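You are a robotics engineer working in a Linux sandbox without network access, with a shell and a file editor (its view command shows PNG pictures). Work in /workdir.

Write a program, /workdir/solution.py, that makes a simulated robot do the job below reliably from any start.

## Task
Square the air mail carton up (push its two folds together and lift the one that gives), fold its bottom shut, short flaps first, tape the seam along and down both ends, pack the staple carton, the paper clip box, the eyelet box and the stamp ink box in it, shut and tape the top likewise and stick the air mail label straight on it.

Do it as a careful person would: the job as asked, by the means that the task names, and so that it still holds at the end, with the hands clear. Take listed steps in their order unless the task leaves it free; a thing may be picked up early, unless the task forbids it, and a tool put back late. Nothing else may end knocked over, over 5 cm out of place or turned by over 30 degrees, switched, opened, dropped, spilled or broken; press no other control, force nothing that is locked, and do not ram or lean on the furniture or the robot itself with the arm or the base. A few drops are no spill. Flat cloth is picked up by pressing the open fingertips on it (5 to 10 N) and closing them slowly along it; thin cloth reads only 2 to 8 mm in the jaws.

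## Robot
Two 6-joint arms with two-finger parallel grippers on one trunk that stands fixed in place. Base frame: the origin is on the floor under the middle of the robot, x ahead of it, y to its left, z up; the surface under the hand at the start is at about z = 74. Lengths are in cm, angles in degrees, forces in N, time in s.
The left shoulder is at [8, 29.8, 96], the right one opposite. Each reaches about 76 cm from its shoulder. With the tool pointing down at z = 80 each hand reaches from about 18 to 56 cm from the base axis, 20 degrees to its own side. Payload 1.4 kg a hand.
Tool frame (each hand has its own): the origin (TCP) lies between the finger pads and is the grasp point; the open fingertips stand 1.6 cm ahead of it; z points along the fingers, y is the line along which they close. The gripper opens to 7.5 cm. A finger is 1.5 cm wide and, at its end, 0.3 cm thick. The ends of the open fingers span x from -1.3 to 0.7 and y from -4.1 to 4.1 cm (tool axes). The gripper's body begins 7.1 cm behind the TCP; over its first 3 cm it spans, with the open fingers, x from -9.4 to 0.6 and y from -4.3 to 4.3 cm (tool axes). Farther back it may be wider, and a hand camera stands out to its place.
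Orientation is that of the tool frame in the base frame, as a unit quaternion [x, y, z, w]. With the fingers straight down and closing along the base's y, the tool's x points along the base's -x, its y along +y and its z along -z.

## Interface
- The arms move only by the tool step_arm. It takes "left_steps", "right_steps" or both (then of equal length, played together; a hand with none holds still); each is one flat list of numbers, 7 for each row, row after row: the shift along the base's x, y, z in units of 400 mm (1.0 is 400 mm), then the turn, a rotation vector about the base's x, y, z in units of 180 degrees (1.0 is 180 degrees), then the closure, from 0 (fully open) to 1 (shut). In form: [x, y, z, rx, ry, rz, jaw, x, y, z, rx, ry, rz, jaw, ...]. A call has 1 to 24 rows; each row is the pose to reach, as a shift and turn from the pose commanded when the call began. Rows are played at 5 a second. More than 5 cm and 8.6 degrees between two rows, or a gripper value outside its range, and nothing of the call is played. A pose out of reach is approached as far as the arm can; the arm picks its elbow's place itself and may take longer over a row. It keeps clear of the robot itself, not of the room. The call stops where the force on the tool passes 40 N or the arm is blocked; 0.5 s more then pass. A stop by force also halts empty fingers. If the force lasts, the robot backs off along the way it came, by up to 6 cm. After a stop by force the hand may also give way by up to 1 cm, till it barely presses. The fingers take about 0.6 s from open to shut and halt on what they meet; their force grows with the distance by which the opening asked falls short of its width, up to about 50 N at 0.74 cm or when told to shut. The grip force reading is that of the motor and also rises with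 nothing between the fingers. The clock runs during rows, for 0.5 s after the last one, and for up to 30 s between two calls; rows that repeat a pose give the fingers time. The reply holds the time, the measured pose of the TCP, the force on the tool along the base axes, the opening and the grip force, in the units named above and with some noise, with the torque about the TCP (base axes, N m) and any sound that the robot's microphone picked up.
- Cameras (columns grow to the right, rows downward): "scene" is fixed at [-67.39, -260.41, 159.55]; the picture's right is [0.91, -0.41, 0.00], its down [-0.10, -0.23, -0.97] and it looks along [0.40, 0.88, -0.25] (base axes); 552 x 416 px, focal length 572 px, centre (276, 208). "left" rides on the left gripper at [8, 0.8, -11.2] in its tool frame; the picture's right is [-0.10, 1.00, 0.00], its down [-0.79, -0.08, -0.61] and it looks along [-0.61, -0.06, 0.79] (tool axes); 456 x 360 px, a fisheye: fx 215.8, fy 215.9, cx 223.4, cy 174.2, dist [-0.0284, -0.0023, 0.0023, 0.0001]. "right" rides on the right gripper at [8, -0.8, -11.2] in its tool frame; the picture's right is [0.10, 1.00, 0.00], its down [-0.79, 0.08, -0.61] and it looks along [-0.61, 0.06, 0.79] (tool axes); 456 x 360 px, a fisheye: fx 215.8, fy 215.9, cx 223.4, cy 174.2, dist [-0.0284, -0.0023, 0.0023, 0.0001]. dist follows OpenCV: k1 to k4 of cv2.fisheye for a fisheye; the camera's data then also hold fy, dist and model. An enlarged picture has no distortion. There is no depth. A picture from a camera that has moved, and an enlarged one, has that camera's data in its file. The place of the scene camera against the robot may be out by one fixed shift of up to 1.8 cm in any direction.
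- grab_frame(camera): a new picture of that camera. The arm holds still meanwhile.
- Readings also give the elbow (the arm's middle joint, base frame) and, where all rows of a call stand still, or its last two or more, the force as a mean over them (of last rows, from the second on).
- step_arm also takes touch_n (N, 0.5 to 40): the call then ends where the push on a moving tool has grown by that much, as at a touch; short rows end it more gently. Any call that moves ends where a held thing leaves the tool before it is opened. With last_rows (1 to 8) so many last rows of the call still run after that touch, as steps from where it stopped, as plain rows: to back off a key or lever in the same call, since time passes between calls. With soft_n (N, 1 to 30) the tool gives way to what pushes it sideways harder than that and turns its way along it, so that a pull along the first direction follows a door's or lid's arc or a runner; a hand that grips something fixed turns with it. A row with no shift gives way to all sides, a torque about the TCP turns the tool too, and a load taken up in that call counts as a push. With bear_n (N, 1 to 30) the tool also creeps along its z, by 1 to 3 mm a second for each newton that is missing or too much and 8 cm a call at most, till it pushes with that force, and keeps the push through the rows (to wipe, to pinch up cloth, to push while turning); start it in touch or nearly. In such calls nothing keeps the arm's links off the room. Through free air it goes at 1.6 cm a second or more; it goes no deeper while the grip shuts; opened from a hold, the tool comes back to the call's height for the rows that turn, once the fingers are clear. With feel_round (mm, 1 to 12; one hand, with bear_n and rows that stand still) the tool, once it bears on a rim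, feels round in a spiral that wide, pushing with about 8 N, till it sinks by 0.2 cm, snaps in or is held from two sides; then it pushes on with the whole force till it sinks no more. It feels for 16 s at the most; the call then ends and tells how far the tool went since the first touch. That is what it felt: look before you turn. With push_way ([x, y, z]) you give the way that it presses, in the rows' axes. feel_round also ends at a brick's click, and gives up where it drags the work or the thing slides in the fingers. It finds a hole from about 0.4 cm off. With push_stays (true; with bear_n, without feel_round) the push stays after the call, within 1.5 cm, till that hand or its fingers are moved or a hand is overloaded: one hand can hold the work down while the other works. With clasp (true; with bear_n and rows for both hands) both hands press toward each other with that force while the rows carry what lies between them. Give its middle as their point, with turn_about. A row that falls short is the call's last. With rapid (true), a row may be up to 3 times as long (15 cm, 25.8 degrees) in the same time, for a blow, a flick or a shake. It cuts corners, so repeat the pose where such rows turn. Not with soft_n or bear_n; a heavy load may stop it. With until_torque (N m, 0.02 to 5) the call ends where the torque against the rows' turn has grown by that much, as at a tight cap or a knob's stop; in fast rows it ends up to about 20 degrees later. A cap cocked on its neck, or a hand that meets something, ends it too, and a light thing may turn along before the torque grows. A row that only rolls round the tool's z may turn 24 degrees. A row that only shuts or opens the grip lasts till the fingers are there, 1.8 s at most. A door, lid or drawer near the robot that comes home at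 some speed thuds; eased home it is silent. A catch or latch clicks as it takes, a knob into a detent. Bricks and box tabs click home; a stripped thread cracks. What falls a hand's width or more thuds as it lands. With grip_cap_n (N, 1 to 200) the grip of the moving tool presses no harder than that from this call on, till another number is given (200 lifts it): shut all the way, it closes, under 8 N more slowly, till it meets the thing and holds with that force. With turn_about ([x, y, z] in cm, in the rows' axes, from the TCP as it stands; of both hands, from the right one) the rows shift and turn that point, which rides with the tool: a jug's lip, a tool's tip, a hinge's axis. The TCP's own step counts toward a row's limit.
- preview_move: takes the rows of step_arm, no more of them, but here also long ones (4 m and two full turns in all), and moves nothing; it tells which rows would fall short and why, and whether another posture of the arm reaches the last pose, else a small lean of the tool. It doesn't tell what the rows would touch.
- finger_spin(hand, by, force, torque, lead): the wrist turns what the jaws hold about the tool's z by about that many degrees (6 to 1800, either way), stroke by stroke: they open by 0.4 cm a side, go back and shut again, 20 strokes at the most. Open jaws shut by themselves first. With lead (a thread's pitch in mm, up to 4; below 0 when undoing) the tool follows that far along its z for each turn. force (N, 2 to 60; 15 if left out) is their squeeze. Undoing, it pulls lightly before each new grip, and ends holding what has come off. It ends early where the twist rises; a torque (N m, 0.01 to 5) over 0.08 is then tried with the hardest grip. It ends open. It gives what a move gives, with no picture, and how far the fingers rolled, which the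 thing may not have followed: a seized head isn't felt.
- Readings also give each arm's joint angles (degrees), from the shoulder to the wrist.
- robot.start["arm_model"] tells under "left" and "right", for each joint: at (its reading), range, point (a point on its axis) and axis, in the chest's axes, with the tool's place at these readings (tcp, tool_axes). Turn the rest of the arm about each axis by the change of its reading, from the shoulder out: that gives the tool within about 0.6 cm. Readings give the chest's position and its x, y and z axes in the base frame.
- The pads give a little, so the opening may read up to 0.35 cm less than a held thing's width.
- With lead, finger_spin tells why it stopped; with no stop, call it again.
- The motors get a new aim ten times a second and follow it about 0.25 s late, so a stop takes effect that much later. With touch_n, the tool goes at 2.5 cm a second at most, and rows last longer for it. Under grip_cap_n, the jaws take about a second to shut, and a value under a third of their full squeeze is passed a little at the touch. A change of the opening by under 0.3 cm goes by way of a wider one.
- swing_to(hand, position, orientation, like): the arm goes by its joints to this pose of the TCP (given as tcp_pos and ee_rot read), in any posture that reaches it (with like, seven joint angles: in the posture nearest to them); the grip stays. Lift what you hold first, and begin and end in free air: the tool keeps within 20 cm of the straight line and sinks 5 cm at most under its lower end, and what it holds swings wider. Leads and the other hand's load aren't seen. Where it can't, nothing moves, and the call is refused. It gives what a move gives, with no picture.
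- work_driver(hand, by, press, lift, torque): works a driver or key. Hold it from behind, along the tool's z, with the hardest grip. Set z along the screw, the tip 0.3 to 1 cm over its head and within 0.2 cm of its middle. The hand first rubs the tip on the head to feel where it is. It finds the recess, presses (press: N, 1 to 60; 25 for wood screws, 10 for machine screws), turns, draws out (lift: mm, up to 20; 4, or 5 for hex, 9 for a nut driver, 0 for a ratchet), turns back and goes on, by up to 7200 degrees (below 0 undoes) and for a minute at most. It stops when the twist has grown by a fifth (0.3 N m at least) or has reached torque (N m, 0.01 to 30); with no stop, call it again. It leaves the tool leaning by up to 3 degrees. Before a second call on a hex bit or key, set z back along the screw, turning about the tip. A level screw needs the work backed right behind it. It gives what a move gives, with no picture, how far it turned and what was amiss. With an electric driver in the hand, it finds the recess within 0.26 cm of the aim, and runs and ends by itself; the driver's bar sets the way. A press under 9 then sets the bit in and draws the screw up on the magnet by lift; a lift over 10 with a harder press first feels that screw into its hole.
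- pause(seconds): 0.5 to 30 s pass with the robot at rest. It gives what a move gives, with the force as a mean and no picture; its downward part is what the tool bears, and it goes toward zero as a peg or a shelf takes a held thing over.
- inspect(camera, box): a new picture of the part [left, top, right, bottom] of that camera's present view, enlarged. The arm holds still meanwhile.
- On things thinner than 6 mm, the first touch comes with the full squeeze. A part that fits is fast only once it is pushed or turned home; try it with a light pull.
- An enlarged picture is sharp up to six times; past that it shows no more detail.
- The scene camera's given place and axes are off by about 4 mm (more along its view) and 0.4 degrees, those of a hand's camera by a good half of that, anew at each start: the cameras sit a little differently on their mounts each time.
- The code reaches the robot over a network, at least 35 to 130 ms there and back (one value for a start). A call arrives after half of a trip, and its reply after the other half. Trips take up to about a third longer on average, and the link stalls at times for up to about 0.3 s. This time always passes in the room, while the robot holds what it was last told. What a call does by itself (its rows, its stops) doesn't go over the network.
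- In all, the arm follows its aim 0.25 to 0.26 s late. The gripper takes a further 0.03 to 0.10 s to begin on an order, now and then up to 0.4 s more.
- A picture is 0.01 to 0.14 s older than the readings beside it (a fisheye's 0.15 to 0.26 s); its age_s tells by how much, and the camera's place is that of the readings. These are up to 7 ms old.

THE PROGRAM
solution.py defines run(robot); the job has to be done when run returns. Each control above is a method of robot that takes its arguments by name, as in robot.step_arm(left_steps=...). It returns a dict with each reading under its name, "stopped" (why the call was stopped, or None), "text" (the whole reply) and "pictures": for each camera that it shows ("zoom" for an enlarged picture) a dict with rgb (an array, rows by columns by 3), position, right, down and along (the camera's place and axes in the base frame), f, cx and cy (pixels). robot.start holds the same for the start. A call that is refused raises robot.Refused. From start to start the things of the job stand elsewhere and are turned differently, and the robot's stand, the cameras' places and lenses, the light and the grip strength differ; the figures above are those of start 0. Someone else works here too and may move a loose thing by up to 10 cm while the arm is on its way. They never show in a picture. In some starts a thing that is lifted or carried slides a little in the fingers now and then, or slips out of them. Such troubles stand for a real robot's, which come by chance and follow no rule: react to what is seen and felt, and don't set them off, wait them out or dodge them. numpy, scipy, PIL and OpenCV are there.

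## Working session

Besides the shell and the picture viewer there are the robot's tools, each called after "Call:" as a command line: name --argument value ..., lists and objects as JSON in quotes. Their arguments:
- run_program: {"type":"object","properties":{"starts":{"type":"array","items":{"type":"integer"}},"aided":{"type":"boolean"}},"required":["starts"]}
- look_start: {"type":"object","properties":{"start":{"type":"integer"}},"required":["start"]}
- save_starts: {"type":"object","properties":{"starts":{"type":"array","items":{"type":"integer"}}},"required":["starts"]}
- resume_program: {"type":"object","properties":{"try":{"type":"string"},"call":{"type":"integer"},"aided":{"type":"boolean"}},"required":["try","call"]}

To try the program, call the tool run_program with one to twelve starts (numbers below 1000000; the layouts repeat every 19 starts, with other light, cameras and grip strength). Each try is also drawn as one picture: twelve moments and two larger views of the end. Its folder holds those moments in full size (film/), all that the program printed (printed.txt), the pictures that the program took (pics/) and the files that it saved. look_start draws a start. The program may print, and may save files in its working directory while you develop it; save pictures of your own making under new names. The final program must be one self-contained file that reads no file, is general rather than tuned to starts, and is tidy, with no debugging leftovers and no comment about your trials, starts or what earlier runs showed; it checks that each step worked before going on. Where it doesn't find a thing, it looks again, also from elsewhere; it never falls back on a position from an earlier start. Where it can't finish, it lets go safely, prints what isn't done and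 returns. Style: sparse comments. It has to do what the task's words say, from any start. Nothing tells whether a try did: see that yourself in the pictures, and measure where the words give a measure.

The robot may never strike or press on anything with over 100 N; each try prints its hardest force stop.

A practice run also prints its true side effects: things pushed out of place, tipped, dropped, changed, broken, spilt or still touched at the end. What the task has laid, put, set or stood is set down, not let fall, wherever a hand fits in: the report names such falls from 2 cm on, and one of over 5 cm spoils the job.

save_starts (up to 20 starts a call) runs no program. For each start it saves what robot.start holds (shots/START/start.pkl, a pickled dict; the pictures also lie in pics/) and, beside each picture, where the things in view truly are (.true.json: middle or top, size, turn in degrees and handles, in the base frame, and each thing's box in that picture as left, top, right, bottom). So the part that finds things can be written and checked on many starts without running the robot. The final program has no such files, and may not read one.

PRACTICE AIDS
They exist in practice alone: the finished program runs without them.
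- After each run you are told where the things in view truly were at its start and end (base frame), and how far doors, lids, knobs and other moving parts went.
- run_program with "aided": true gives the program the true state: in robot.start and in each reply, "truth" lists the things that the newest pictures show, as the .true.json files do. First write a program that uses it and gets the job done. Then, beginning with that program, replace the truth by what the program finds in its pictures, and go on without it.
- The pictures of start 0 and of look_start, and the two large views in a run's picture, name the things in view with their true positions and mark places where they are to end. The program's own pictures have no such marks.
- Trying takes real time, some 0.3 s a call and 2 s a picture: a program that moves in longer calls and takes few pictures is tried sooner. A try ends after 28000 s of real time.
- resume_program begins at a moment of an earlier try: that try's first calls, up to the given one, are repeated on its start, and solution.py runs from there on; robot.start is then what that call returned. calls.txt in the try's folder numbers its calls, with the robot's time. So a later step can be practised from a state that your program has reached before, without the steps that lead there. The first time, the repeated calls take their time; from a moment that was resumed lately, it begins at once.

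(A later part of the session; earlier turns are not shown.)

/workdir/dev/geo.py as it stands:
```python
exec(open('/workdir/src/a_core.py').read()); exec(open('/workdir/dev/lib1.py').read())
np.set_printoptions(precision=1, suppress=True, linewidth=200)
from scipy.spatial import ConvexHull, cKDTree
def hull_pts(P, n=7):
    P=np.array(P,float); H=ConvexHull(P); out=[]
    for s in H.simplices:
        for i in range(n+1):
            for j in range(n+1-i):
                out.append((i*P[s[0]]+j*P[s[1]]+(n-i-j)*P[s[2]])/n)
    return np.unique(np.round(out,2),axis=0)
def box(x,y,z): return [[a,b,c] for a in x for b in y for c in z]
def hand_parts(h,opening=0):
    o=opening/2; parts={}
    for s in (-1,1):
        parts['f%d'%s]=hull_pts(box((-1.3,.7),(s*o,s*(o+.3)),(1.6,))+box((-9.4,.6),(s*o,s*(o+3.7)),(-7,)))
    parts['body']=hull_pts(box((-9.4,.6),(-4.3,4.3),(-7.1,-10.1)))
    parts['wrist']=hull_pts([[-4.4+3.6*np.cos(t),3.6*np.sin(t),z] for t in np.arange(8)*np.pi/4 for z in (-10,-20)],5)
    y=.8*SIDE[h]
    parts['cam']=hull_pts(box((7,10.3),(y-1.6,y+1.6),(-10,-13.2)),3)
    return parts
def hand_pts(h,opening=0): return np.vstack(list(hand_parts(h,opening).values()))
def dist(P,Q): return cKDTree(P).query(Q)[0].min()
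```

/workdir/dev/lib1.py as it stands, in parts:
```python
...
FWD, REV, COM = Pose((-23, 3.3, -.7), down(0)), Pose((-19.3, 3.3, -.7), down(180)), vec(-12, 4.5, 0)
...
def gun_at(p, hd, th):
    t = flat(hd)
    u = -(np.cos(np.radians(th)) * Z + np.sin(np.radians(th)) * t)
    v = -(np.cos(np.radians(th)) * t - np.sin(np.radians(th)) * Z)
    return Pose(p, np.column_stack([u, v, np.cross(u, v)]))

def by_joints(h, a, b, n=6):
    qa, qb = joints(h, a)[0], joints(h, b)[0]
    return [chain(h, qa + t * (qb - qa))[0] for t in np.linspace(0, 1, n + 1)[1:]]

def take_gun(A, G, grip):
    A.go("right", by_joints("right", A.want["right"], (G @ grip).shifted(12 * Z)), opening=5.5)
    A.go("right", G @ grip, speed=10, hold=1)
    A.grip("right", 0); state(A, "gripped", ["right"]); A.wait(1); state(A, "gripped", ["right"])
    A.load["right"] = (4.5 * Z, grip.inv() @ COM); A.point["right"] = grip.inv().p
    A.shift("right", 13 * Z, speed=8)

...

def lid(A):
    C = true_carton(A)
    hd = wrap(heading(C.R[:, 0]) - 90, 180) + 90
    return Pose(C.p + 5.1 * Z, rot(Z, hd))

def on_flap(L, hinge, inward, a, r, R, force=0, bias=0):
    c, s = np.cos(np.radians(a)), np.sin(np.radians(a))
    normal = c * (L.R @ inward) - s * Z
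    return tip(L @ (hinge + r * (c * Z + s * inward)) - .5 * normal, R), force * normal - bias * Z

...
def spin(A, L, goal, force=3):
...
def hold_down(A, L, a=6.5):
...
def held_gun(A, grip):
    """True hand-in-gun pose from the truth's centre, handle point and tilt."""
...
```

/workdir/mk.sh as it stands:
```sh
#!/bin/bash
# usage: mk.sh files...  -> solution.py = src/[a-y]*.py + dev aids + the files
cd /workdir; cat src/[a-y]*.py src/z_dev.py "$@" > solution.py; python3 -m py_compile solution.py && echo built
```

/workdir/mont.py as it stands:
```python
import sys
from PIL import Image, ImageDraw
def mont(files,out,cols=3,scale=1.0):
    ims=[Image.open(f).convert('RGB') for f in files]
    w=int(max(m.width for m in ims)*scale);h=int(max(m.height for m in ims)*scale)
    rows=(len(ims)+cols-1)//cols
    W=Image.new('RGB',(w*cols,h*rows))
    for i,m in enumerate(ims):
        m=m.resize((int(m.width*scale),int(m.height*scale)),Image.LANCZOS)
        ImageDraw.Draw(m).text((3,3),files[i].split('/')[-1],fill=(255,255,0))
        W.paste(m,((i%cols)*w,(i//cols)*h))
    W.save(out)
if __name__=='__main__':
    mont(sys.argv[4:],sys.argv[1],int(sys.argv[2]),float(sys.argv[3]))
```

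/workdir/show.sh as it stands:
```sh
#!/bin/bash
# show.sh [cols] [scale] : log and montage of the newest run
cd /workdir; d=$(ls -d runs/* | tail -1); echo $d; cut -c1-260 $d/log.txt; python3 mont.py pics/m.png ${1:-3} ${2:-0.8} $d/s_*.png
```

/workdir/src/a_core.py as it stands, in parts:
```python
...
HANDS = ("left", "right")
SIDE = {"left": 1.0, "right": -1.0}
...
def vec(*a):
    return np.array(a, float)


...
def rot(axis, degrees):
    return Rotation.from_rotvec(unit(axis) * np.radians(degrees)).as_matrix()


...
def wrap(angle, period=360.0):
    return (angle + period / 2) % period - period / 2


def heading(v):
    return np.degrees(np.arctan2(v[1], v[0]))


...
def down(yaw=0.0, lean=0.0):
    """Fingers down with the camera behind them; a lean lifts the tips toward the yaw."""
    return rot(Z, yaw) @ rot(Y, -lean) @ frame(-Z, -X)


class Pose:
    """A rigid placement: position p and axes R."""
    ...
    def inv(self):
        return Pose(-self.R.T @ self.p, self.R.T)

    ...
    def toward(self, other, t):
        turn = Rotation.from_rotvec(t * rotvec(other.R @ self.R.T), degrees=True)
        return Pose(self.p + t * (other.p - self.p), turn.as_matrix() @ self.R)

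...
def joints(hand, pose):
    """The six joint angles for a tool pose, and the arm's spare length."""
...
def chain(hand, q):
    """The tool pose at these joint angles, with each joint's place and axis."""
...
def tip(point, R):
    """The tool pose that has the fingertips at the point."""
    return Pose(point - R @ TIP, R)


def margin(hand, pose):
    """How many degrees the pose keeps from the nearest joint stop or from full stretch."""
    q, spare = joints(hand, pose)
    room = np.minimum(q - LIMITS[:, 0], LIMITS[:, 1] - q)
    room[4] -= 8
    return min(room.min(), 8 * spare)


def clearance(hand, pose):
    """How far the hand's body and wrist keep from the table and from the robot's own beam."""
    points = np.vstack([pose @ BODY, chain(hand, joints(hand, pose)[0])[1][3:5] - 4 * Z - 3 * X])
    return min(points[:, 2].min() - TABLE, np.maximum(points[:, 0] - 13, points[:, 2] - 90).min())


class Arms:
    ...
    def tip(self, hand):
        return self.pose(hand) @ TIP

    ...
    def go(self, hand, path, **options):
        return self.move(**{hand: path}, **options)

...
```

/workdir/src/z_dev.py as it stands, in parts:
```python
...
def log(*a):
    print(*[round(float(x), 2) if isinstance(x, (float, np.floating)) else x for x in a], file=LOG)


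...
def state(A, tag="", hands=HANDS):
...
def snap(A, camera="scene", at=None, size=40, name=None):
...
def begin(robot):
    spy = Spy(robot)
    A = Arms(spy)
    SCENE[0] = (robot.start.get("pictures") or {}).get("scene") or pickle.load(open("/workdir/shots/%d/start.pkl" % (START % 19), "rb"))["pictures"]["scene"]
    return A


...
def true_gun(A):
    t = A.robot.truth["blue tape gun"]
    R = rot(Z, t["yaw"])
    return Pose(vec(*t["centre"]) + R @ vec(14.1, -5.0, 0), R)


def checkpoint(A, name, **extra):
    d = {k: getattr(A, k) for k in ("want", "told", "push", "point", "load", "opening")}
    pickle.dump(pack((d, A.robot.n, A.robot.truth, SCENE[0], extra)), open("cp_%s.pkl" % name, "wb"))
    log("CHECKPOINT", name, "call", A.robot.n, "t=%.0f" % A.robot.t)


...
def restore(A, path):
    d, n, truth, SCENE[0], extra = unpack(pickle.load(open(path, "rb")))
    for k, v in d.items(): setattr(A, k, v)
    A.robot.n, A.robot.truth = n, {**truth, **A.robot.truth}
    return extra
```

Call:
resume_program --try "022_start42" --call 45 --aided true

```text
start 42: the program ran to its end; ended at 175 s after 37 calls; force stops 0; side effects: air carton back is still touched; air carton left bottom is still touched; ac gun is still touched; air carton back bottom is still touched; picture: runs/024_start42/film.png
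truly, at the start (base frame, cm): staple carton middle [28.8, 49.4, 75.5], turned -51.0 degrees; air mail carton inside top [35.5, 17.0, 81.3], turned -90.0 degrees; paper clip box middle [38.0, 52.9, 75.2], turned 113.0 degrees; eyelet box middle [51.8, 34.5, 75.4], turned 41.0 degrees; stamp ink box middle [52.1, 46.6, 75.7], turned -137.0 degrees; air mail label middle [53.5, -35.0, 81.5], turned -90.0 degrees; air mail carton back bottom flap middle [31.4, 3.0, 75.1], turned to 0.0 degrees (shut 90.0, open 0.0); air mail carton right bottom flap middle [31.8, -0.5, 74.4], turned to -0.0 degrees (shut 90.0, open 0.0); air mail carton back wall middle [40.0, 3.0, 75.1], turned to 178.0 degrees (shut 90.0, open 0.0); air mail carton left bottom flap middle [31.8, 20.5, 74.8], turned to 0.0 degrees (shut 90.0, open 0.0); air mail carton right wall middle [40.0, -0.5, 74.4], turned to 2.0 degrees (shut 90.0, open 0.0); air mail carton left wall middle [40.0, 20.5, 74.8], turned to 2.0 degrees (shut 90.0, open 0.0); air mail carton front bottom flap middle [31.4, 17.0, 74.2], turned to 0.0 degrees (shut 90.0, open 0.0); air mail carton left top flap middle [48.2, 20.5, 74.8], turned to 0.0 degrees (shut 90.0, open 0.0); air mail carton back top flap middle [48.6, 3.0, 75.1], turned to 0.0 degrees (shut 90.0, open 0.0); blue tape gun middle [39.9, -21.6, 76.9], turned 10.0 degrees
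truly, at the end (base frame, cm): air mail carton middle [31.3, -0.1, 86.2], turned -95.0 degrees; air mail carton inside top [38.5, -0.7, 90.6], turned -95.0 degrees; paper clip box middle [38.0, 52.9, 75.2], turned 113.0 degrees; air mail label middle [53.5, -35.0, 81.5], turned -90.0 degrees; air mail carton left bottom flap middle [39.1, 7.1, 88.4], turned to 133.2 degrees (shut 90.0, open 0.0); blue tape gun middle [37.2, -12.5, 104.3], turned -106.0 degrees; air mail carton left wall middle [39.4, 9.6, 86.2], turned to 87.2 degrees (shut 90.0, open 0.0); air mail carton back bottom flap middle [44.0, -1.8, 94.4], turned to 27.0 degrees (shut 90.0, open 0.0); air mail carton back wall middle [45.6, -2.0, 86.1], turned to 92.8 degrees (shut 90.0, open 0.0); air mail carton front bottom flap middle [34.1, -0.3, 93.6], turned to 50.5 degrees (shut 90.0, open 0.0); air mail carton left top flap middle [39.3, 9.6, 77.9], turned to -0.0 degrees (shut 90.0, open 0.0); air mail carton back top flap middle [45.6, -2.0, 77.5], turned to -1.4 degrees (shut 90.0, open 0.0); air mail carton right bottom flap middle [38.0, -8.1, 90.7], turned to 92.0 degrees (shut 90.0, open 0.0); air mail carton front top flap middle [31.3, -0.1, 77.6], turned to 0.9 degrees (shut 90.0, open 0.0); air mail carton right wall middle [37.5, -11.7, 86.2], turned to 87.2 degrees (shut 90.0, open 0.0); air mail carton right top flap middle [37.5, -11.7, 78.0], turned to 0.0 degrees (shut 90.0, open 0.0)
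truly, parts that move: air mail carton back bottom flap turns from 90 (shut) to 0 (open) degrees: 0 at the start, 0 to 90.5 on the way, 27 at the end; air mail carton right bottom flap turns from 90 (shut) to 0 (open) degrees: -0 at the start, -0 to 102.4 on the way, 92 at the end; air mail carton back wall turns from 90 (shut) to 0 (open) degrees: 178 at the start, 92.5 to 178 on the way, 92.8 at the end; air mail carton left bottom flap turns from 90 (shut) to 0 (open) degrees: 0 at the start, 0 to 133.4 on the way, 133.2 at the end; air mail carton right wall turns from 90 (shut) to 0 (open) degrees: 2 at the start, 2 to 87.5 on the way, 87.2 at the end; air mail carton left wall turns from 90 (shut) to 0 (open) degrees: 2 at the start, 2 to 87.5 on the way, 87.2 at the end; air mail carton front bottom flap turns from 90 (shut) to 0 (open) degrees: 0 at the start, -0.4 to 87.4 on the way, 50.5 at the end; air mail carton left top flap turns from 90 (shut) to 0 (open) degrees: 0 at the start, 0 to 0 on the way, -0 at the end
```

```bash
cd /workdir && ./show.sh
```

```text
runs/024_start42
[[42, 37], [46, 38], [43, 45], [30, 34]]
[47] long 20 | l (34.9 -5.5 94.1) e(0.7 -0.1 -0.9) F(-5 0 2) w0.0 | r (47.0 -0.3 96.6) e(-0.3 0.4 -0.1) F(5 0 5) w0.0  bb=40 fb=30 lb=99 lw=87 rb=98
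[49] long 35 | l (36.0 -5.5 93.4) e(0.4 -0.0 -1.1) F(-5 -1 3) w0.0 | r (45.3 -0.2 94.9) e(-0.5 0.4 -0.8) r(1 4 1) F(4 0 5) w0.0  bb=65 fb=44 lb=99 lw=87 rb=98
[50] long 50 | l (36.3 -5.5 93.1) e(-0.2 -0.0 -0.9) F(-6 1 6) w0.0 | r (45.0 -0.4 94.2) e(0.2 0.2 -0.3) F(5 0 6) w0.0  bb=73 fb=56 lb=99 lw=87 rb=98
[52] long 70 | l (36.4 -5.5 92.6) e(-0.9 0.0 -0.6) r(-0 3 -1) F(-5 3 8) w0.0 | r (45.0 -0.6 93.6) e(1.0 0.0 1.2) F(3 1 7) w0.0  bb=79 fb=75 lb=98 lw=87 rb=98
[53] long 88 | l (36.9 -5.6 92.3) e(-0.9 -0.0 0.5) r(-1 3 -1) F(-4 3 11) w0.0 | r (45.5 -0.9 92.6) e(1.7 -0.2 2.3) r(1 -4 -2) F(1 -4 12) w0.0  bb=90 bt=4 fb=87 lb=97 lw=87 rb=98
[43.3 -3.6 91.2] 89.43
[57] free | l (35.4 -5.5 98.0) e(0.2 -0.0 -1.6) F(0 0 -1) w0.0 | r (46.4 -0.5 99.6) e(0.1 0.2 -1.5) F(-1 0 -1) w0.0  bb=53 fb=51 lb=96 lw=87 rb=92
CHECKPOINT long call 57 t=124
[[51, 45], [44, 42]]
[60] spun | l (39.3 7.3 86.5) e(0.8 -0.2 -0.7) F(0 2 0) w0.0 | r (49.3 -11.5 87.0) e(-0.2 0.1 -0.1) F(-0 -3 -0) w0.0  bb=53 fb=51 lb=96 lw=87 rb=92
[44.15 -1.85 91.2 ] 89.43
CHECKPOINT spun call 62 t=134
[64] touch | l (44.2 5.5 92.2) e(0.0 0.8 -1.6) r(3 1 1) F(-0 2 11) w7.5  bb=53 fb=51 lb=96 lw=87 rb=92
[65] half | l (44.9 5.5 91.9) e(0.6 0.8 -1.1) r(4 -1 1) F(0 2 16) w5.0  bb=42 fb=51 lb=96 lw=88 rb=92
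[66] shut | l (44.6 5.6 89.7) e(0.4 0.9 -2.0) r(4 0 1) F(1 -1 14) w3.3  bb=27 fb=50 lb=133 lw=87 rb=92
[38.45 -1.05 91.35] 84.86
CHECKPOINT folded call 67 t=142
{'name': 'blue tape gun', 'centre': [36.6, -39.7, 78.9], 'size': [30.7, 12.5, 5.8], 'yaw': 44.0, 'tilt': 42, 'foot_top_z': [68.9, 88.9], 'handles': [[30.9, -47.2, 77.5]]}
[70] gripped | r (34.1 -44.4 76.8) e(0.1 0.3 0.2) F(-1 0 3) w3.6  bb=27 fb=50 lb=133 lw=87 rb=92
[71] gripped | r (34.1 -44.4 76.8) e(0.1 0.3 0.2) F(-2 0 4) w3.6  bb=27 fb=50 lb=133 lw=87 rb=92
[19, 31, -8, 2]
[74] over | l (44.5 5.6 89.7) e(0.3 0.9 -2.0) r(4 0 0) F(-0 1 12) w3.3 | r (39.6 -19.8 105.7) e(0.4 0.2 -0.2) F(1 0 -3) w2.2  bb=27 fb=50 lb=133 lw=87 rb=92
gun off [ 5.55 -0.05  0.86] [ 0.79 -6.44  0.83]
CHECKPOINT over call 75 t=163
[76] wall | l (44.5 5.6 89.7) e(0.3 0.9 -2.0) r(4 0 0) F(0 1 12) w3.3 | r (36.3 -16.0 105.0) e(0.3 0.3 -0.3) F(-0 -6 -6) w2.2  bb=27 fb=50 lb=133 lw=87 rb=92
[78] up | l (44.5 5.6 89.7) e(0.3 0.9 -2.0) r(4 0 0) F(2 1 12) w3.3 | r (36.3 -15.6 108.4) e(0.2 0.6 -0.9) F(-0 -4 -5) w2.2  bb=27 fb=50 lb=133 lw=87 rb=92
[80] top | l (44.5 5.6 89.7) e(0.3 0.9 -2.0) r(4 0 0) F(1 1 12) w3.3 | r (36.5 -9.0 108.0) e(-0.3 -2.5 -4.0) r(-14 6 -1) F(-0 -4 -4) w2.2  bb=27 fb=50 lb=133 lw=87 rb=92
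[{'name': 'blue tape gun', 'centre': [37.2, -12.5, 104.3], 'size': [30.7, 12.5, 5.8], 'yaw': -106.0, 'tilt': 87, 'foot_top_z': [87.6, 121.0], 'handles': [[38.2, -7.6, 112.4]]}]
CHECKPOINT top call 82 t=174
```

View /workdir/pics/m.png

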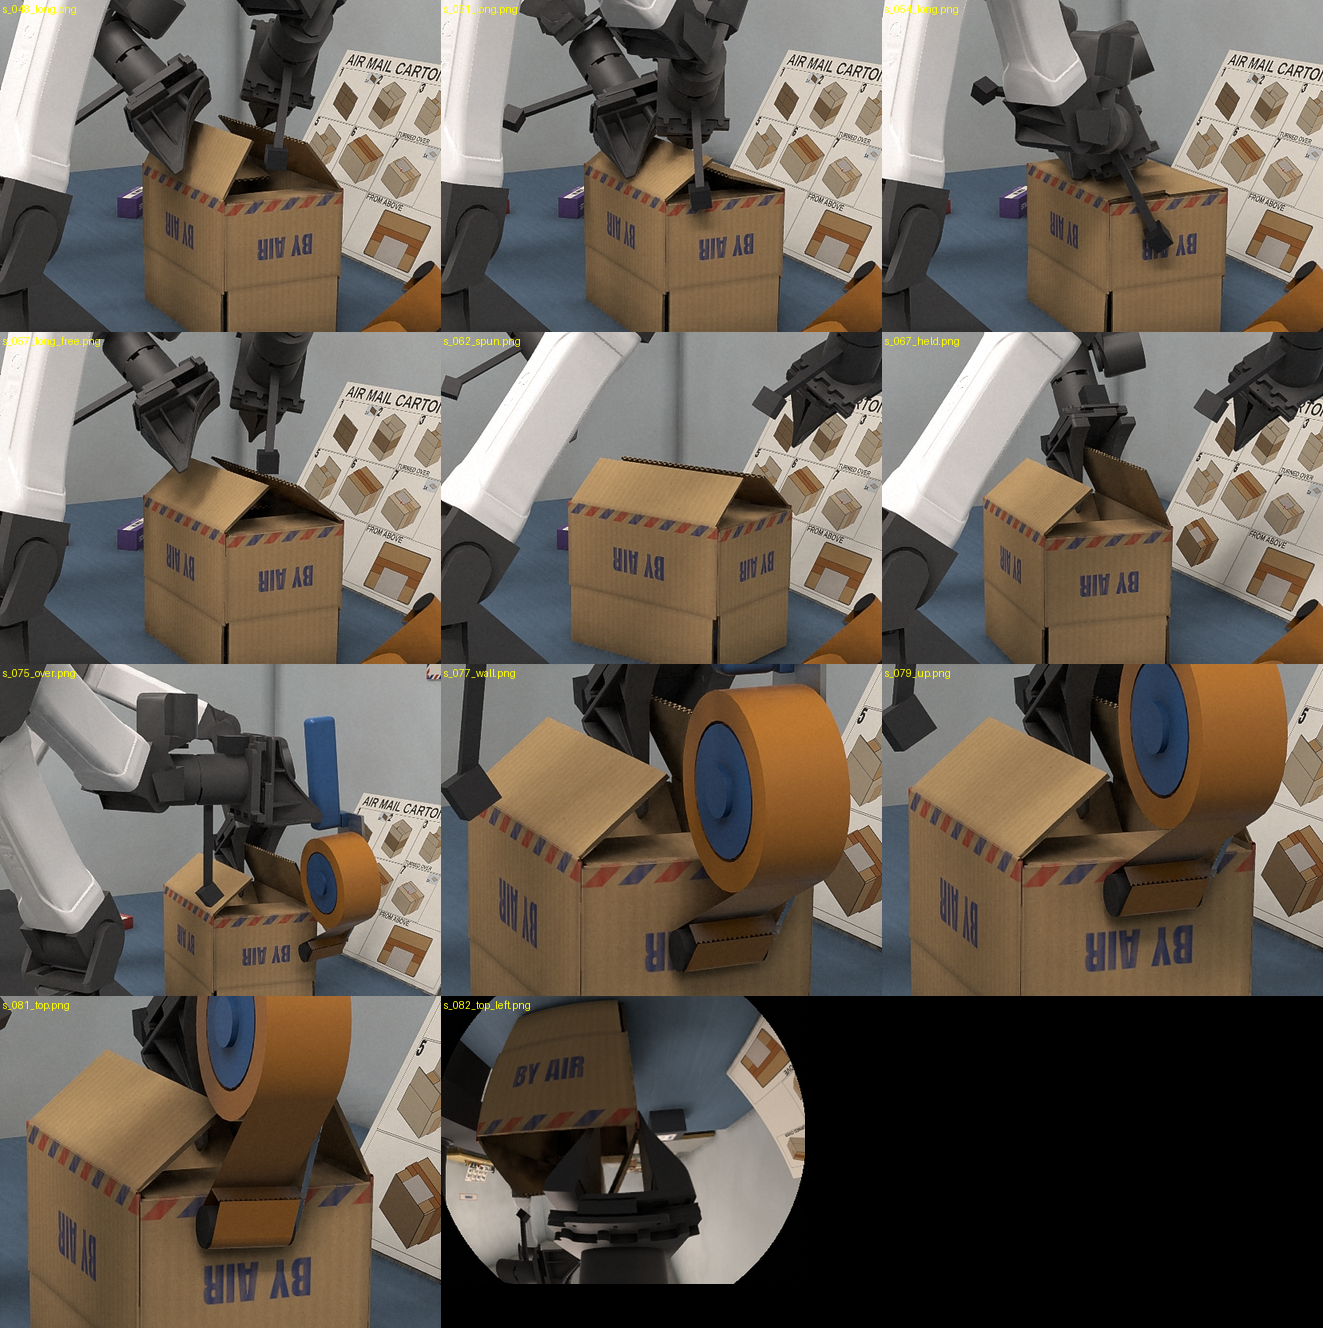

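```bash
cd /workdir
python3 - <<'EOF'
s=open('/workdir/dev/lib1.py').read()
a=s.index('def lid(');b=s.index('def on_flap')
s=s[:a]+'''def lid(A):
    t = A.robot.truth["inside"]
    return Pose(vec(*t["top"]) + .6 * Z, rot(Z, wrap(t["yaw"] - 90, 180) + 90))

'''+s[b:]
open('/workdir/dev/lib1.py','w').write(s)
EOF
cat > dev/e10.py <<'EOF'
def run(robot):
    A = begin(robot)
    restore(A, "/workdir/runs/024_start42/cp_spun.pkl")
    snap(A); L = lid(A); log(L.p, heading(L.R[:, 0]))
    hold_down(A, L)
    checkpoint(A, "folded")
    take_gun(A, true_gun(A), REV)
    L = lid(A); hd = heading(L.R[:, 0]); t = L.R[:, 0]; grip = REV
    def at(a, b, th): return gun_at(L @ (a, 0, b), hd, th) @ grip
    A.go("right", by_joints("right", A.want["right"], at(-18, 0, 0), 8) + [at(-15.5, -5, 0)], spin=30, speed=14, hold=1); state(A, "over")
    snap(A, at=L.p + 8 * Z, size=60, name="over")
    grip = held_gun(A, grip); A.point["right"] = grip.inv().p; A.load["right"] = (4.5 * Z, grip.inv() @ COM)
    A.go("right", at(-14.5, -5, 0), hold=1); snap(A, at=L.p + 8 * Z, size=60); held_gun(A, grip)
    checkpoint(A, "over", grip=grip)
    N = 6
    A.go("right", (at(-12.2, -5, 0), N * t), speed=3, hold=2); state(A, "wall"); snap(A, at=L @ (-10, 0, 0), size=25, name="wall")
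    A.go("right", (at(-12.2, -1, 0), N * t), speed=3, hold=1); state(A, "up"); snap(A, at=L @ (-10, 0, 0), size=25, name="up")
    A.go("right", [(at(-12.2, .5, 0), 2 * t), at(-12.4, 3, 0), at(-9.5, 3.5, 10)], speed=3, hold=1); state(A, "above")
    A.go("right", [at(-9.5, 1.7, 20), (at(-9.5, 1.7, 20), -N * Z), (at(-4, 1.7, 20), -N * Z)], speed=3, hold=1); state(A, "top")
    snap(A, at=L @ (-10, 0, 0), size=25, name="top"); snap(A, "left", name="top_left"); snap(A, "right", name="top_right")
    log([v for n, v in A.robot.truth.items() if "tape" in n])
    checkpoint(A, "top", grip=grip)
EOF
./mk.sh dev/lib1.py dev/e10.py
```

```text
built
```

Call:
resume_program --try "024_start42" --call 62 --aided true

```text
start 42: the program ran to its end; ended at 180 s after 25 calls; force stops 0; side effects: air carton back bottom is still touched; air carton front bottom is still touched; ac gun is still touched; picture: runs/025_start42/film.png
truly, at the start (base frame, cm): staple carton middle [28.8, 49.4, 75.5], turned -51.0 degrees; air mail carton inside top [35.5, 17.0, 81.3], turned -90.0 degrees; paper clip box middle [38.0, 52.9, 75.2], turned 113.0 degrees; eyelet box middle [51.8, 34.5, 75.4], turned 41.0 degrees; stamp ink box middle [52.1, 46.6, 75.7], turned -137.0 degrees; air mail label middle [53.5, -35.0, 81.5], turned -90.0 degrees; air mail carton back bottom flap middle [31.4, 3.0, 75.1], turned to 0.0 degrees (shut 90.0, open 0.0); air mail carton right bottom flap middle [31.8, -0.5, 74.4], turned to -0.0 degrees (shut 90.0, open 0.0); air mail carton back wall middle [40.0, 3.0, 75.1], turned to 178.0 degrees (shut 90.0, open 0.0); air mail carton left bottom flap middle [31.8, 20.5, 74.8], turned to 0.0 degrees (shut 90.0, open 0.0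); air mail carton right wall middle [40.0, -0.5, 74.4], turned to 2.0 degrees (shut 90.0, open 0.0); air mail carton left wall middle [40.0, 20.5, 74.8], turned to 2.0 degrees (shut 90.0, open 0.0); air mail carton front bottom flap middle [31.4, 17.0, 74.2], turned to 0.0 degrees (shut 90.0, open 0.0); air mail carton left top flap middle [48.2, 20.5, 74.8], turned to 0.0 degrees (shut 90.0, open 0.0); air mail carton back top flap middle [48.6, 3.0, 75.1], turned to 0.0 degrees (shut 90.0, open 0.0); blue tape gun middle [39.9, -21.6, 76.9], turned 10.0 degrees
truly, at the end (base frame, cm): air mail carton middle [37.9, -4.0, 86.1], turned -67.0 degrees; air mail carton inside top [44.5, -1.1, 90.6], turned -67.0 degrees; paper clip box middle [38.0, 52.9, 75.2], turned 113.0 degrees; stamp ink box middle [52.1, 46.6, 75.7], turned -137.0 degrees; air mail label middle [53.5, -35.0, 81.5], turned -90.0 degrees; air mail carton left bottom flap middle [41.6, 5.1, 90.4], turned to 95.8 degrees (shut 90.0, open 0.0); blue tape gun middle [46.2, -5.1, 107.6], turned -70.0 degrees; air mail carton left wall middle [40.4, 8.4, 86.1], turned to 87.3 degrees (shut 90.0, open 0.0); air mail carton front bottom flap middle [41.2, -2.6, 91.2], turned to 90.5 degrees (shut 90.0, open 0.0); air mail carton back bottom flap middle [48.0, -0.3, 91.2], turned to 90.4 degrees (shut 90.0, open 0.0); air mail carton back wall middle [51.3, 1.1, 86.1], turned to 92.7 degrees (shut 90.0, open 0.0); air mail carton left top flap middle [40.4, 8.4, 77.9], turned to -0.0 degrees (shut 90.0, open 0.0); air mail carton right bottom flap middle [47.5, -7.9, 90.7], turned to 92.3 degrees (shut 90.0, open 0.0); air mail carton front top flap middle [37.8, -4.0, 77.5], turned to -0.8 degrees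 (shut 90.0, open 0.0); air mail carton back top flap middle [51.2, 1.0, 77.5], turned to 2.7 degrees (shut 90.0, open 0.0); air mail carton right wall middle [48.8, -11.2, 86.1], turned to 87.3 degrees (shut 90.0, open 0.0)
truly, parts that move: air mail carton back bottom flap turns from 90 (shut) to 0 (open) degrees: 0 at the start, 0 to 90.5 on the way, 90.4 at the end; air mail carton right bottom flap turns from 90 (shut) to 0 (open) degrees: -0 at the start, -0 to 102.4 on the way, 92.3 at the end; air mail carton back wall turns from 90 (shut) to 0 (open) degrees: 178 at the start, 92.7 to 178 on the way, 92.7 at the end; air mail carton left bottom flap turns from 90 (shut) to 0 (open) degrees: 0 at the start, 0 to 101.8 on the way, 95.8 at the end; air mail carton right wall turns from 90 (shut) to 0 (open) degrees: 2 at the start, 2 to 87.3 on the way, 87.3 at the end; air mail carton left wall turns from 90 (shut) to 0 (open) degrees: 2 at the start, 2 to 87.3 on the way, 87.3 at the end; air mail carton front bottom flap turns from 90 (shut) to 0 (open) degrees: 0 at the start, -0.4 to 90.5 on the way, 90.5 at the end; air mail carton left top flap turns from 90 (shut) to 0 (open) degrees: 0 at the start, 0 to 0 on the way, -0 at the end
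```

```bash
cd /workdir && ./show.sh 4 0.7
```

```text
runs/025_start42
[44.  -1.6 91.2] 115.0
[65] touch | l (41.3 4.2 93.3) e(0.1 -0.1 -0.5) F(1 0 10) w7.5  bb=78 fb=78 lb=96 lw=87 rb=92
[66] half | l (41.0 4.3 92.3) e(-0.2 0.0 -0.7) F(-0 2 18) w5.0  bb=90 fb=90 lb=96 lw=87 rb=92
[67] shut | l (40.9 4.4 92.0) e(-0.3 0.1 0.3) F(-3 2 22) w3.2  bb=90 bt=3 fb=90 lb=96 lw=87 rb=92
[44.4 -1.1 91.2] 113.0
CHECKPOINT folded call 68 t=142
[71] gripped | r (34.1 -44.3 76.7) e(0.2 0.4 0.1) F(-1 0 2) w3.7  bb=90 bt=3 fb=90 lb=96 lw=87 rb=92
[72] gripped | r (34.1 -44.3 76.7) e(0.2 0.3 0.1) F(-1 0 3) w3.7  bb=90 bt=3 fb=90 lb=96 lw=87 rb=92
[75] over | l (40.9 4.3 92.1) e(-0.3 -0.0 0.3) F(-3 2 21) w3.2 | r (54.5 -17.3 106.5) e(0.6 0.2 0.8) F(-1 -0 -3) w2.2  bb=90 bt=3 fb=90 lb=96 lw=87 rb=92
gun off [-2.18 -0.09  0.4 ] [-1.52 10.13 -4.98]
gun off [-0.69 -0.11 -0.02] [-0.58  0.78  4.96]
CHECKPOINT over call 78 t=165
[79] wall | l (40.9 4.3 92.1) e(-0.3 -0.0 0.3) F(-2 3 22) w3.2 | r (51.9 -14.4 105.9) e(0.4 0.2 -0.0) F(4 -6 -5) w2.2  bb=90 bt=3 fb=90 lb=96 lw=87 rb=92
   [81 step_arm] heard: rip
[81] up | l (40.9 4.3 92.1) e(-0.3 -0.0 0.3) F(-2 3 22) w3.2 | r (51.6 -14.4 108.6) e(0.1 0.2 -1.3) F(2 -6 -6) w2.2  bb=90 bt=3 fb=90 lb=96 lw=87 rb=92
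[83] above | l (40.9 4.3 92.1) e(-0.3 -0.0 0.3) F(-3 3 21) w3.2 | r (49.4 -8.8 114.0) e(0.4 0.1 -0.6) F(-1 0 -4) w2.2  bb=90 bt=3 fb=90 lb=96 lw=87 rb=92
   [84 step_arm] heard: rip, rip, rip
[84] top | l (40.9 4.3 92.1) e(-0.3 -0.0 0.3) F(-3 3 21) w3.2 | r (45.9 -1.0 112.0) e(0.3 -0.4 -0.4) F(-0 -2 1) w2.2  bb=90 bt=3 fb=90 lb=96 lw=87 rb=92
[{'name': 'blue tape gun', 'centre': [46.2, -5.1, 107.6], 'size': [30.7, 12.5, 5.8], 'yaw': -70.0, 'tilt': 87, 'foot_top_z': [90.9, 124.3], 'handles': [[44.2, -0.3, 115.5]]}]
CHECKPOINT top call 87 t=180
```

View /workdir/pics/m.png

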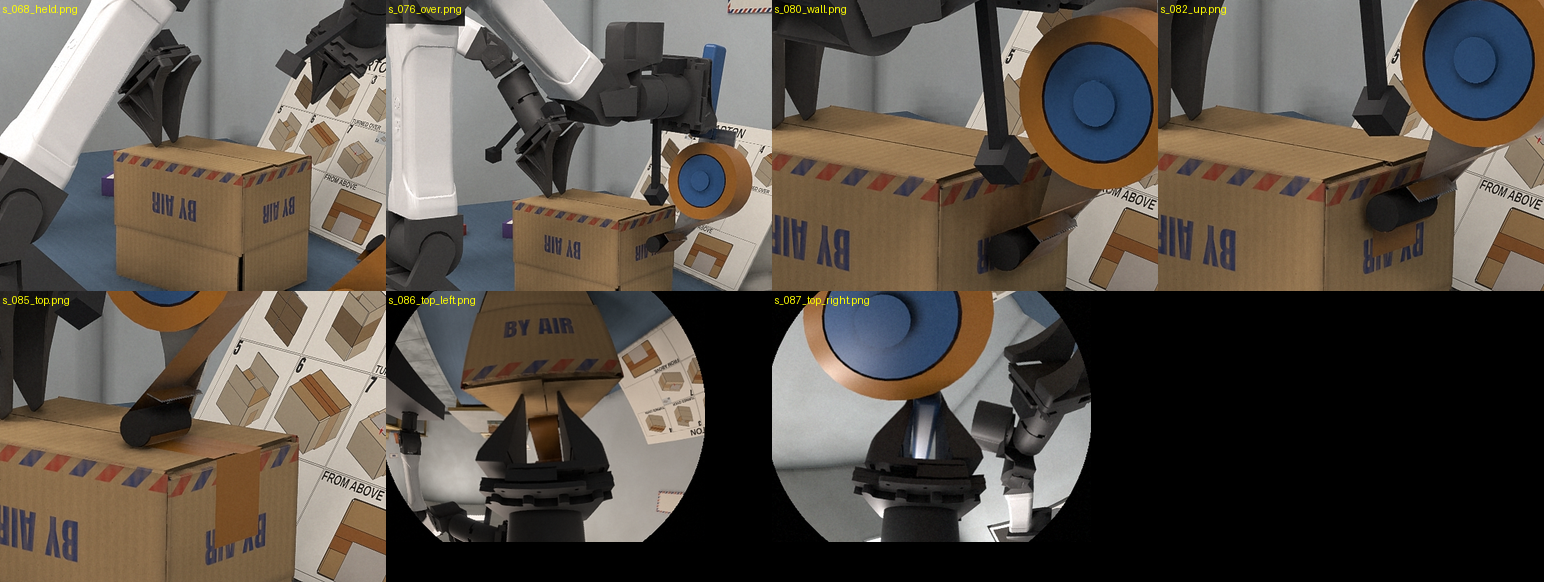

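```bash
cd /workdir
cat >> dev/geo.py <<'EOF'
def seg(a,b,n=8): return np.linspace(a,b,n)
HP={(h,o):hand_pts(h,o)[::3] for h in HANDS for o in (0,2.2,3.2,7.5)}
def arm_cloud(h,P,o=0):
    pl=chain(h,joints(h,P)[0])[1]
    c=np.vstack([seg(pl[1],pl[2]),seg(pl[2],pl[3]),seg(pl[3],pl[4],3)])
    H=P@HP[(h,o)]
    return np.vstack([c,H]),np.r_[np.full(len(c),4.2),np.zeros(len(H))]
GUN=np.vstack([hull_pts(box((-29.5,-17.4),(2.2,4.4),(-1.6,1.6)),4),hull_pts([[-10.8+5.5*np.cos(t),5.75+5.5*np.sin(t),w] for t in np.arange(10)*np.pi/5 for w in (-2.9,2.9)],2),hull_pts(box((-1.25,1.25),(-1.25,2.2),(-2.9,2.9)),2)])
def cloud_dist(a,b):
    return (np.linalg.norm(a[0][:,None]-b[0][None],axis=2)-a[1][:,None]-b[1][None]).min()
def join(*cs): return np.vstack([c[0] for c in cs]),np.concatenate([c[1] for c in cs])
def gun_cloud(G): return G@GUN,np.zeros(len(GUN))
def lean_to(yaw,lean,roll):
    """body leaning toward yaw; roll 0 has the camera on the lean's side"""
    return down(yaw+180,lean)@rot(Z,roll)
EOF
cat > /tmp/t3.py <<'EOF'
exec(open('/workdir/dev/geo.py').read())
path1=((-15,-6,-3),(-12,1.5,0),(-2,1.5,5)); path2=((3,1.5,20),(12,1.5,45),(12.3,-6.5,48),(12.3,-6.5,20),(17,-3,20))
for cx,cy in ((42,0),(42,5),(46,0),(46,5),(42,10),(46,10)):
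  for hd in (135,150,165,180):
    L=Pose((cx,cy,91.2),rot(Z,hd))
    G=[gun_at(L@(a,0,b),hd,th) for a,b,th in path1+path2]
    m=[round(margin("right",g@REV)) for g in G]
    C=[join(arm_cloud("right",g@REV,2.2),gun_cloud(g)) for g in G]
    P1=tip(L@(6.5,0,.5),lean_to(hd,42,0)); d1=min(cloud_dist(arm_cloud("left",P1,3.2),c) for c in C[:3])
    best=None
    for a in (-3,2):
      for yaw in (60,75,90):
        for lean in (30,45):
          for roll in (0,45,90,-45,-90):
            P2=tip(L@(a,-5.5,.5),lean_to(hd-yaw,lean,roll)); m2=margin("left",P2)
            if m2<25: continue
            d=min(cloud_dist(arm_cloud("left",P2,0),c) for c in C[2:7])
            if best is None or d>best[0]: best=(round(d,1),round(m2),a,yaw,lean,roll)
    print(cx,cy,hd,m,"hold1 m%d d%.1f"%(margin("left",P1),d1),"hold2",best)
EOF
python3 /tmp/t3.py
```

```text
42 0 135 [42, 48, 53, 51, 44, 32, 40, 49] hold1 m52 d6.4 hold2 None
42 0 150 [28, 32, 45, 47, 41, 25, 32, 39] hold1 m53 d6.4 hold2 (np.float64(2.4), 38, 2, 60, 45, -45)
42 0 165 [16, 18, 26, 40, 28, 14, 25, 28] hold1 m56 d6.4 hold2 (np.float64(2.4), 45, 2, 60, 45, -45)
42 0 180 [4, 5, 10, 17, 21, 3, 23, 24] hold1 m46 d6.4 hold2 (np.float64(2.4), 37, 2, 90, 45, -90)
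42 5 135 [45, 55, 59, 59, 43, 37, 42, 48] hold1 m46 d6.4 hold2 None
42 5 150 [34, 38, 52, 55, 50, 29, 40, 49] hold1 m46 d6.4 hold2 (np.float64(1.9), 35, 2, 60, 45, -90)
42 5 165 [21, 24, 33, 47, 36, 24, 33, 36] hold1 m50 d6.4 hold2 (np.float64(2.4), 41, 2, 60, 45, -45)
42 5 180 [6, 10, 16, 24, 26, 11, 29, 29] hold1 m48 d6.4 hold2 (np.float64(2.4), 36, 2, 90, 45, -90)
46 0 135 [42, 46, 61, 56, 50, 32, 41, 50] hold1 m60 d6.4 hold2 None
46 0 150 [27, 31, 43, 53, 43, 26, 37, 42] hold1 m60 d6.4 hold2 (np.float64(2.4), 34, 2, 60, 45, -45)
46 0 165 [15, 17, 24, 36, 30, 17, 30, 32] hold1 m59 d6.4 hold2 (np.float64(2.4), 44, 2, 60, 45, -45)
46 0 180 [-13, -8, 8, 14, 24, 7, 22, 28] hold1 m48 d6.4 hold2 (np.float64(2.4), 37, 2, 90, 45, -90)
46 5 135 [48, 53, 62, 60, 48, 38, 43, 52] hold1 m54 d6.4 hold2 None
46 5 150 [33, 37, 49, 60, 50, 29, 41, 49] hold1 m53 d6.4 hold2 (np.float64(1.5), 28, 2, 60, 45, -90)
46 5 165 [20, 22, 31, 43, 38, 24, 38, 40] hold1 m56 d6.4 hold2 (np.float64(2.4), 41, 2, 60, 45, -45)
46 5 180 [-24, -12, 14, 21, 29, 15, 30, 34] hold1 m51 d6.4 hold2 (np.float64(2.4), 34, 2, 90, 45, -90)
42 10 135 [46, 62, 62, 61, 42, 41, 46, 47] hold1 m43 d6.4 hold2 None
42 10 150 [40, 44, 59, 60, 52, 33, 42, 50] hold1 m40 d6.4 hold2 (np.float64(-1.8), 31, 2, 60, 45, 0)
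42 10 165 [26, 29, 39, 53, 46, 26, 40, 46] hold1 m42 d6.4 hold2 (np.float64(2.4), 38, 2, 60, 45, -45)
42 10 180 [-8, 0, 22, 31, 34, 21, 37, 37] hold1 m49 d6.4 hold2 (np.float64(2.4), 32, 2, 90, 45, -90)
46 10 135 [50, 59, 63, 62, 47, 45, 48, 52] hold1 m51 d6.4 hold2 None
46 10 150 [39, 42, 55, 61, 52, 34, 43, 51] hold1 m47 d6.4 hold2 (np.float64(-2.6), 26, 2, 60, 45, 0)
46 10 165 [10, 16, 36, 48, 48, 27, 41, 49] hold1 m49 d6.4 hold2 (np.float64(2.4), 38, 2, 60, 45, -45)
46 10 180 [-37, -26, 19, 27, 37, 24, 37, 41] hold1 m54 d6.4 hold2 (np.float64(2.4), 27, 2, 90, 45, -90)
```

```bash
cd /workdir && cat > /tmp/t4.py <<'EOF'
exec(open('/workdir/dev/geo.py').read())
def at(h,L,out=0,z=-3):
    hd=heading(L.R[:,0])%360
    if h=="left": R=down(hd-180,56)
    else: R=rot(L.R[:,1],-np.interp(hd,(90,155),(27,14)))@down(-30)
    return tip(L@(SIDE[h]*(11+out),0,z),R)
for (x0,y0),(x1,y1) in (((42,-4),(43,4)),((42,0),(43,4)),((42,4),(40,4)),((46,0),(46,4))):
  a,b=Pose((x0,y0,91.2),rot(Z,90)),Pose((x1,y1,91.2),rot(Z,155))
  for z in (-3,-9):
    print([[round(margin(h,at(h,a.toward(b,t),0,z))) for h in HANDS] for t in np.linspace(0,1,5)], [round(margin(h,at(h,b,4,z+12))) for h in HANDS],[round(clearance(h,at(h,b,3,z)),1) for h in HANDS])
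print(at("right",a).R[:,2], at("right",b).R[:,2])
EOF
python3 /tmp/t4.py
```

```text
[[27, 33], [36, 17], [29, -12], [21, -45], [21, -79]] [38, -132] [np.float64(1.1), np.float64(20.2)]
[[27, 45], [36, 28], [23, 5], [15, -34], [15, -68]] [25, -114] [np.float64(1.1), np.float64(14.2)]
[[25, 36], [33, 17], [28, -11], [20, -48], [21, -79]] [38, -132] [np.float64(1.1), np.float64(20.2)]
[[25, 47], [33, 29], [22, 2], [14, -37], [15, -68]] [25, -114] [np.float64(1.1), np.float64(14.2)]
[[24, 38], [30, 19], [24, -10], [16, -34], [18, -58]] [37, -112] [np.float64(-1.9), np.float64(20.2)]
[[24, 49], [30, 30], [18, 9], [8, -23], [10, -47]] [24, -93] [np.float64(-1.9), np.float64(14.2)]
[[25, 30], [32, 5], [35, -35], [26, -71], [25, -100]] [40, -152] [np.float64(4.1), np.float64(20.2)]
[[25, 41], [32, 18], [30, -24], [20, -61], [19, -90]] [28, -135] [np.float64(4.1), np.float64(14.2)]
[ 0.   0.5 -0.9] [-0.2  0.1 -1. ]
```

```bash
cd /workdir && cat > /tmp/t4.py <<'EOF'
exec(open('/workdir/dev/geo.py').read())
def at(h,L,s,out=0,z=-2.5):
    hd=heading(L.R[:,0])%360
    far=SIDE[h]*s>0
    R=down(hd-90,12 if far else 50)
    return tip(L@(SIDE[h]*7.5,(-1 if far else 1)*(8.1+out),z),R)
for (x0,y0),(x1,y1) in (((42,-4),(43,4)),((42,0),(43,4)),((42,4),(40,4)),((46,0),(46,4))):
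  a,b=Pose((x0,y0,91.2),rot(Z,90)),Pose((x1,y1,91.2),rot(Z,155))
  for s in (1,-1):
    print(s,[[round(margin(h,at(h,a.toward(b,t),s))) for h in HANDS] for t in np.linspace(0,1,5)], [[round(margin(h,at(h,K,s,2.5,7))) for h in HANDS] for K in (a,b)],[round(float(clearance(h,at(h,K,s,3))),1) for h in HANDS for K in (a,b)])
EOF
python3 /tmp/t4.py
```

```text
1 [[-8, 33], [18, 31], [23, 35], [25, 46], [24, 47]] [[-50, 43], [4, 46]] [22.9, 20.0, 0.7, 15.4]
-1 [[40, 21], [31, -8], [17, -28], [-5, -51], [-25, -72]] [[37, -25], [-50, -116]] [0.7, 8.7, 22.9, 22.9]
1 [[13, 41], [22, 35], [25, 37], [26, 47], [24, 47]] [[-37, 40], [4, 46]] [22.9, 20.0, 0.7, 15.4]
-1 [[41, 13], [32, -12], [19, -35], [-4, -55], [-25, -72]] [[40, -37], [-50, -116]] [0.7, 8.7, 22.9, 22.9]
1 [[21, 40], [26, 39], [28, 37], [28, 43], [26, 49]] [[-25, 37], [6, 47]] [22.9, 17.0, 0.7, 15.4]
-1 [[33, -8], [32, -19], [18, -34], [-7, -46], [-24, -54]] [[43, -50], [-52, -100]] [0.7, 5.7, 22.9, 22.9]
1 [[-14, 45], [10, 41], [20, 44], [22, 55], [22, 47]] [[-62, 43], [1, 45]] [22.9, 22.9, 4.7, 15.4]
-1 [[45, -14], [34, -37], [26, -58], [1, -76], [-32, -90]] [[43, -62], [-47, -133]] [4.7, 11.7, 22.9, 22.9]
```

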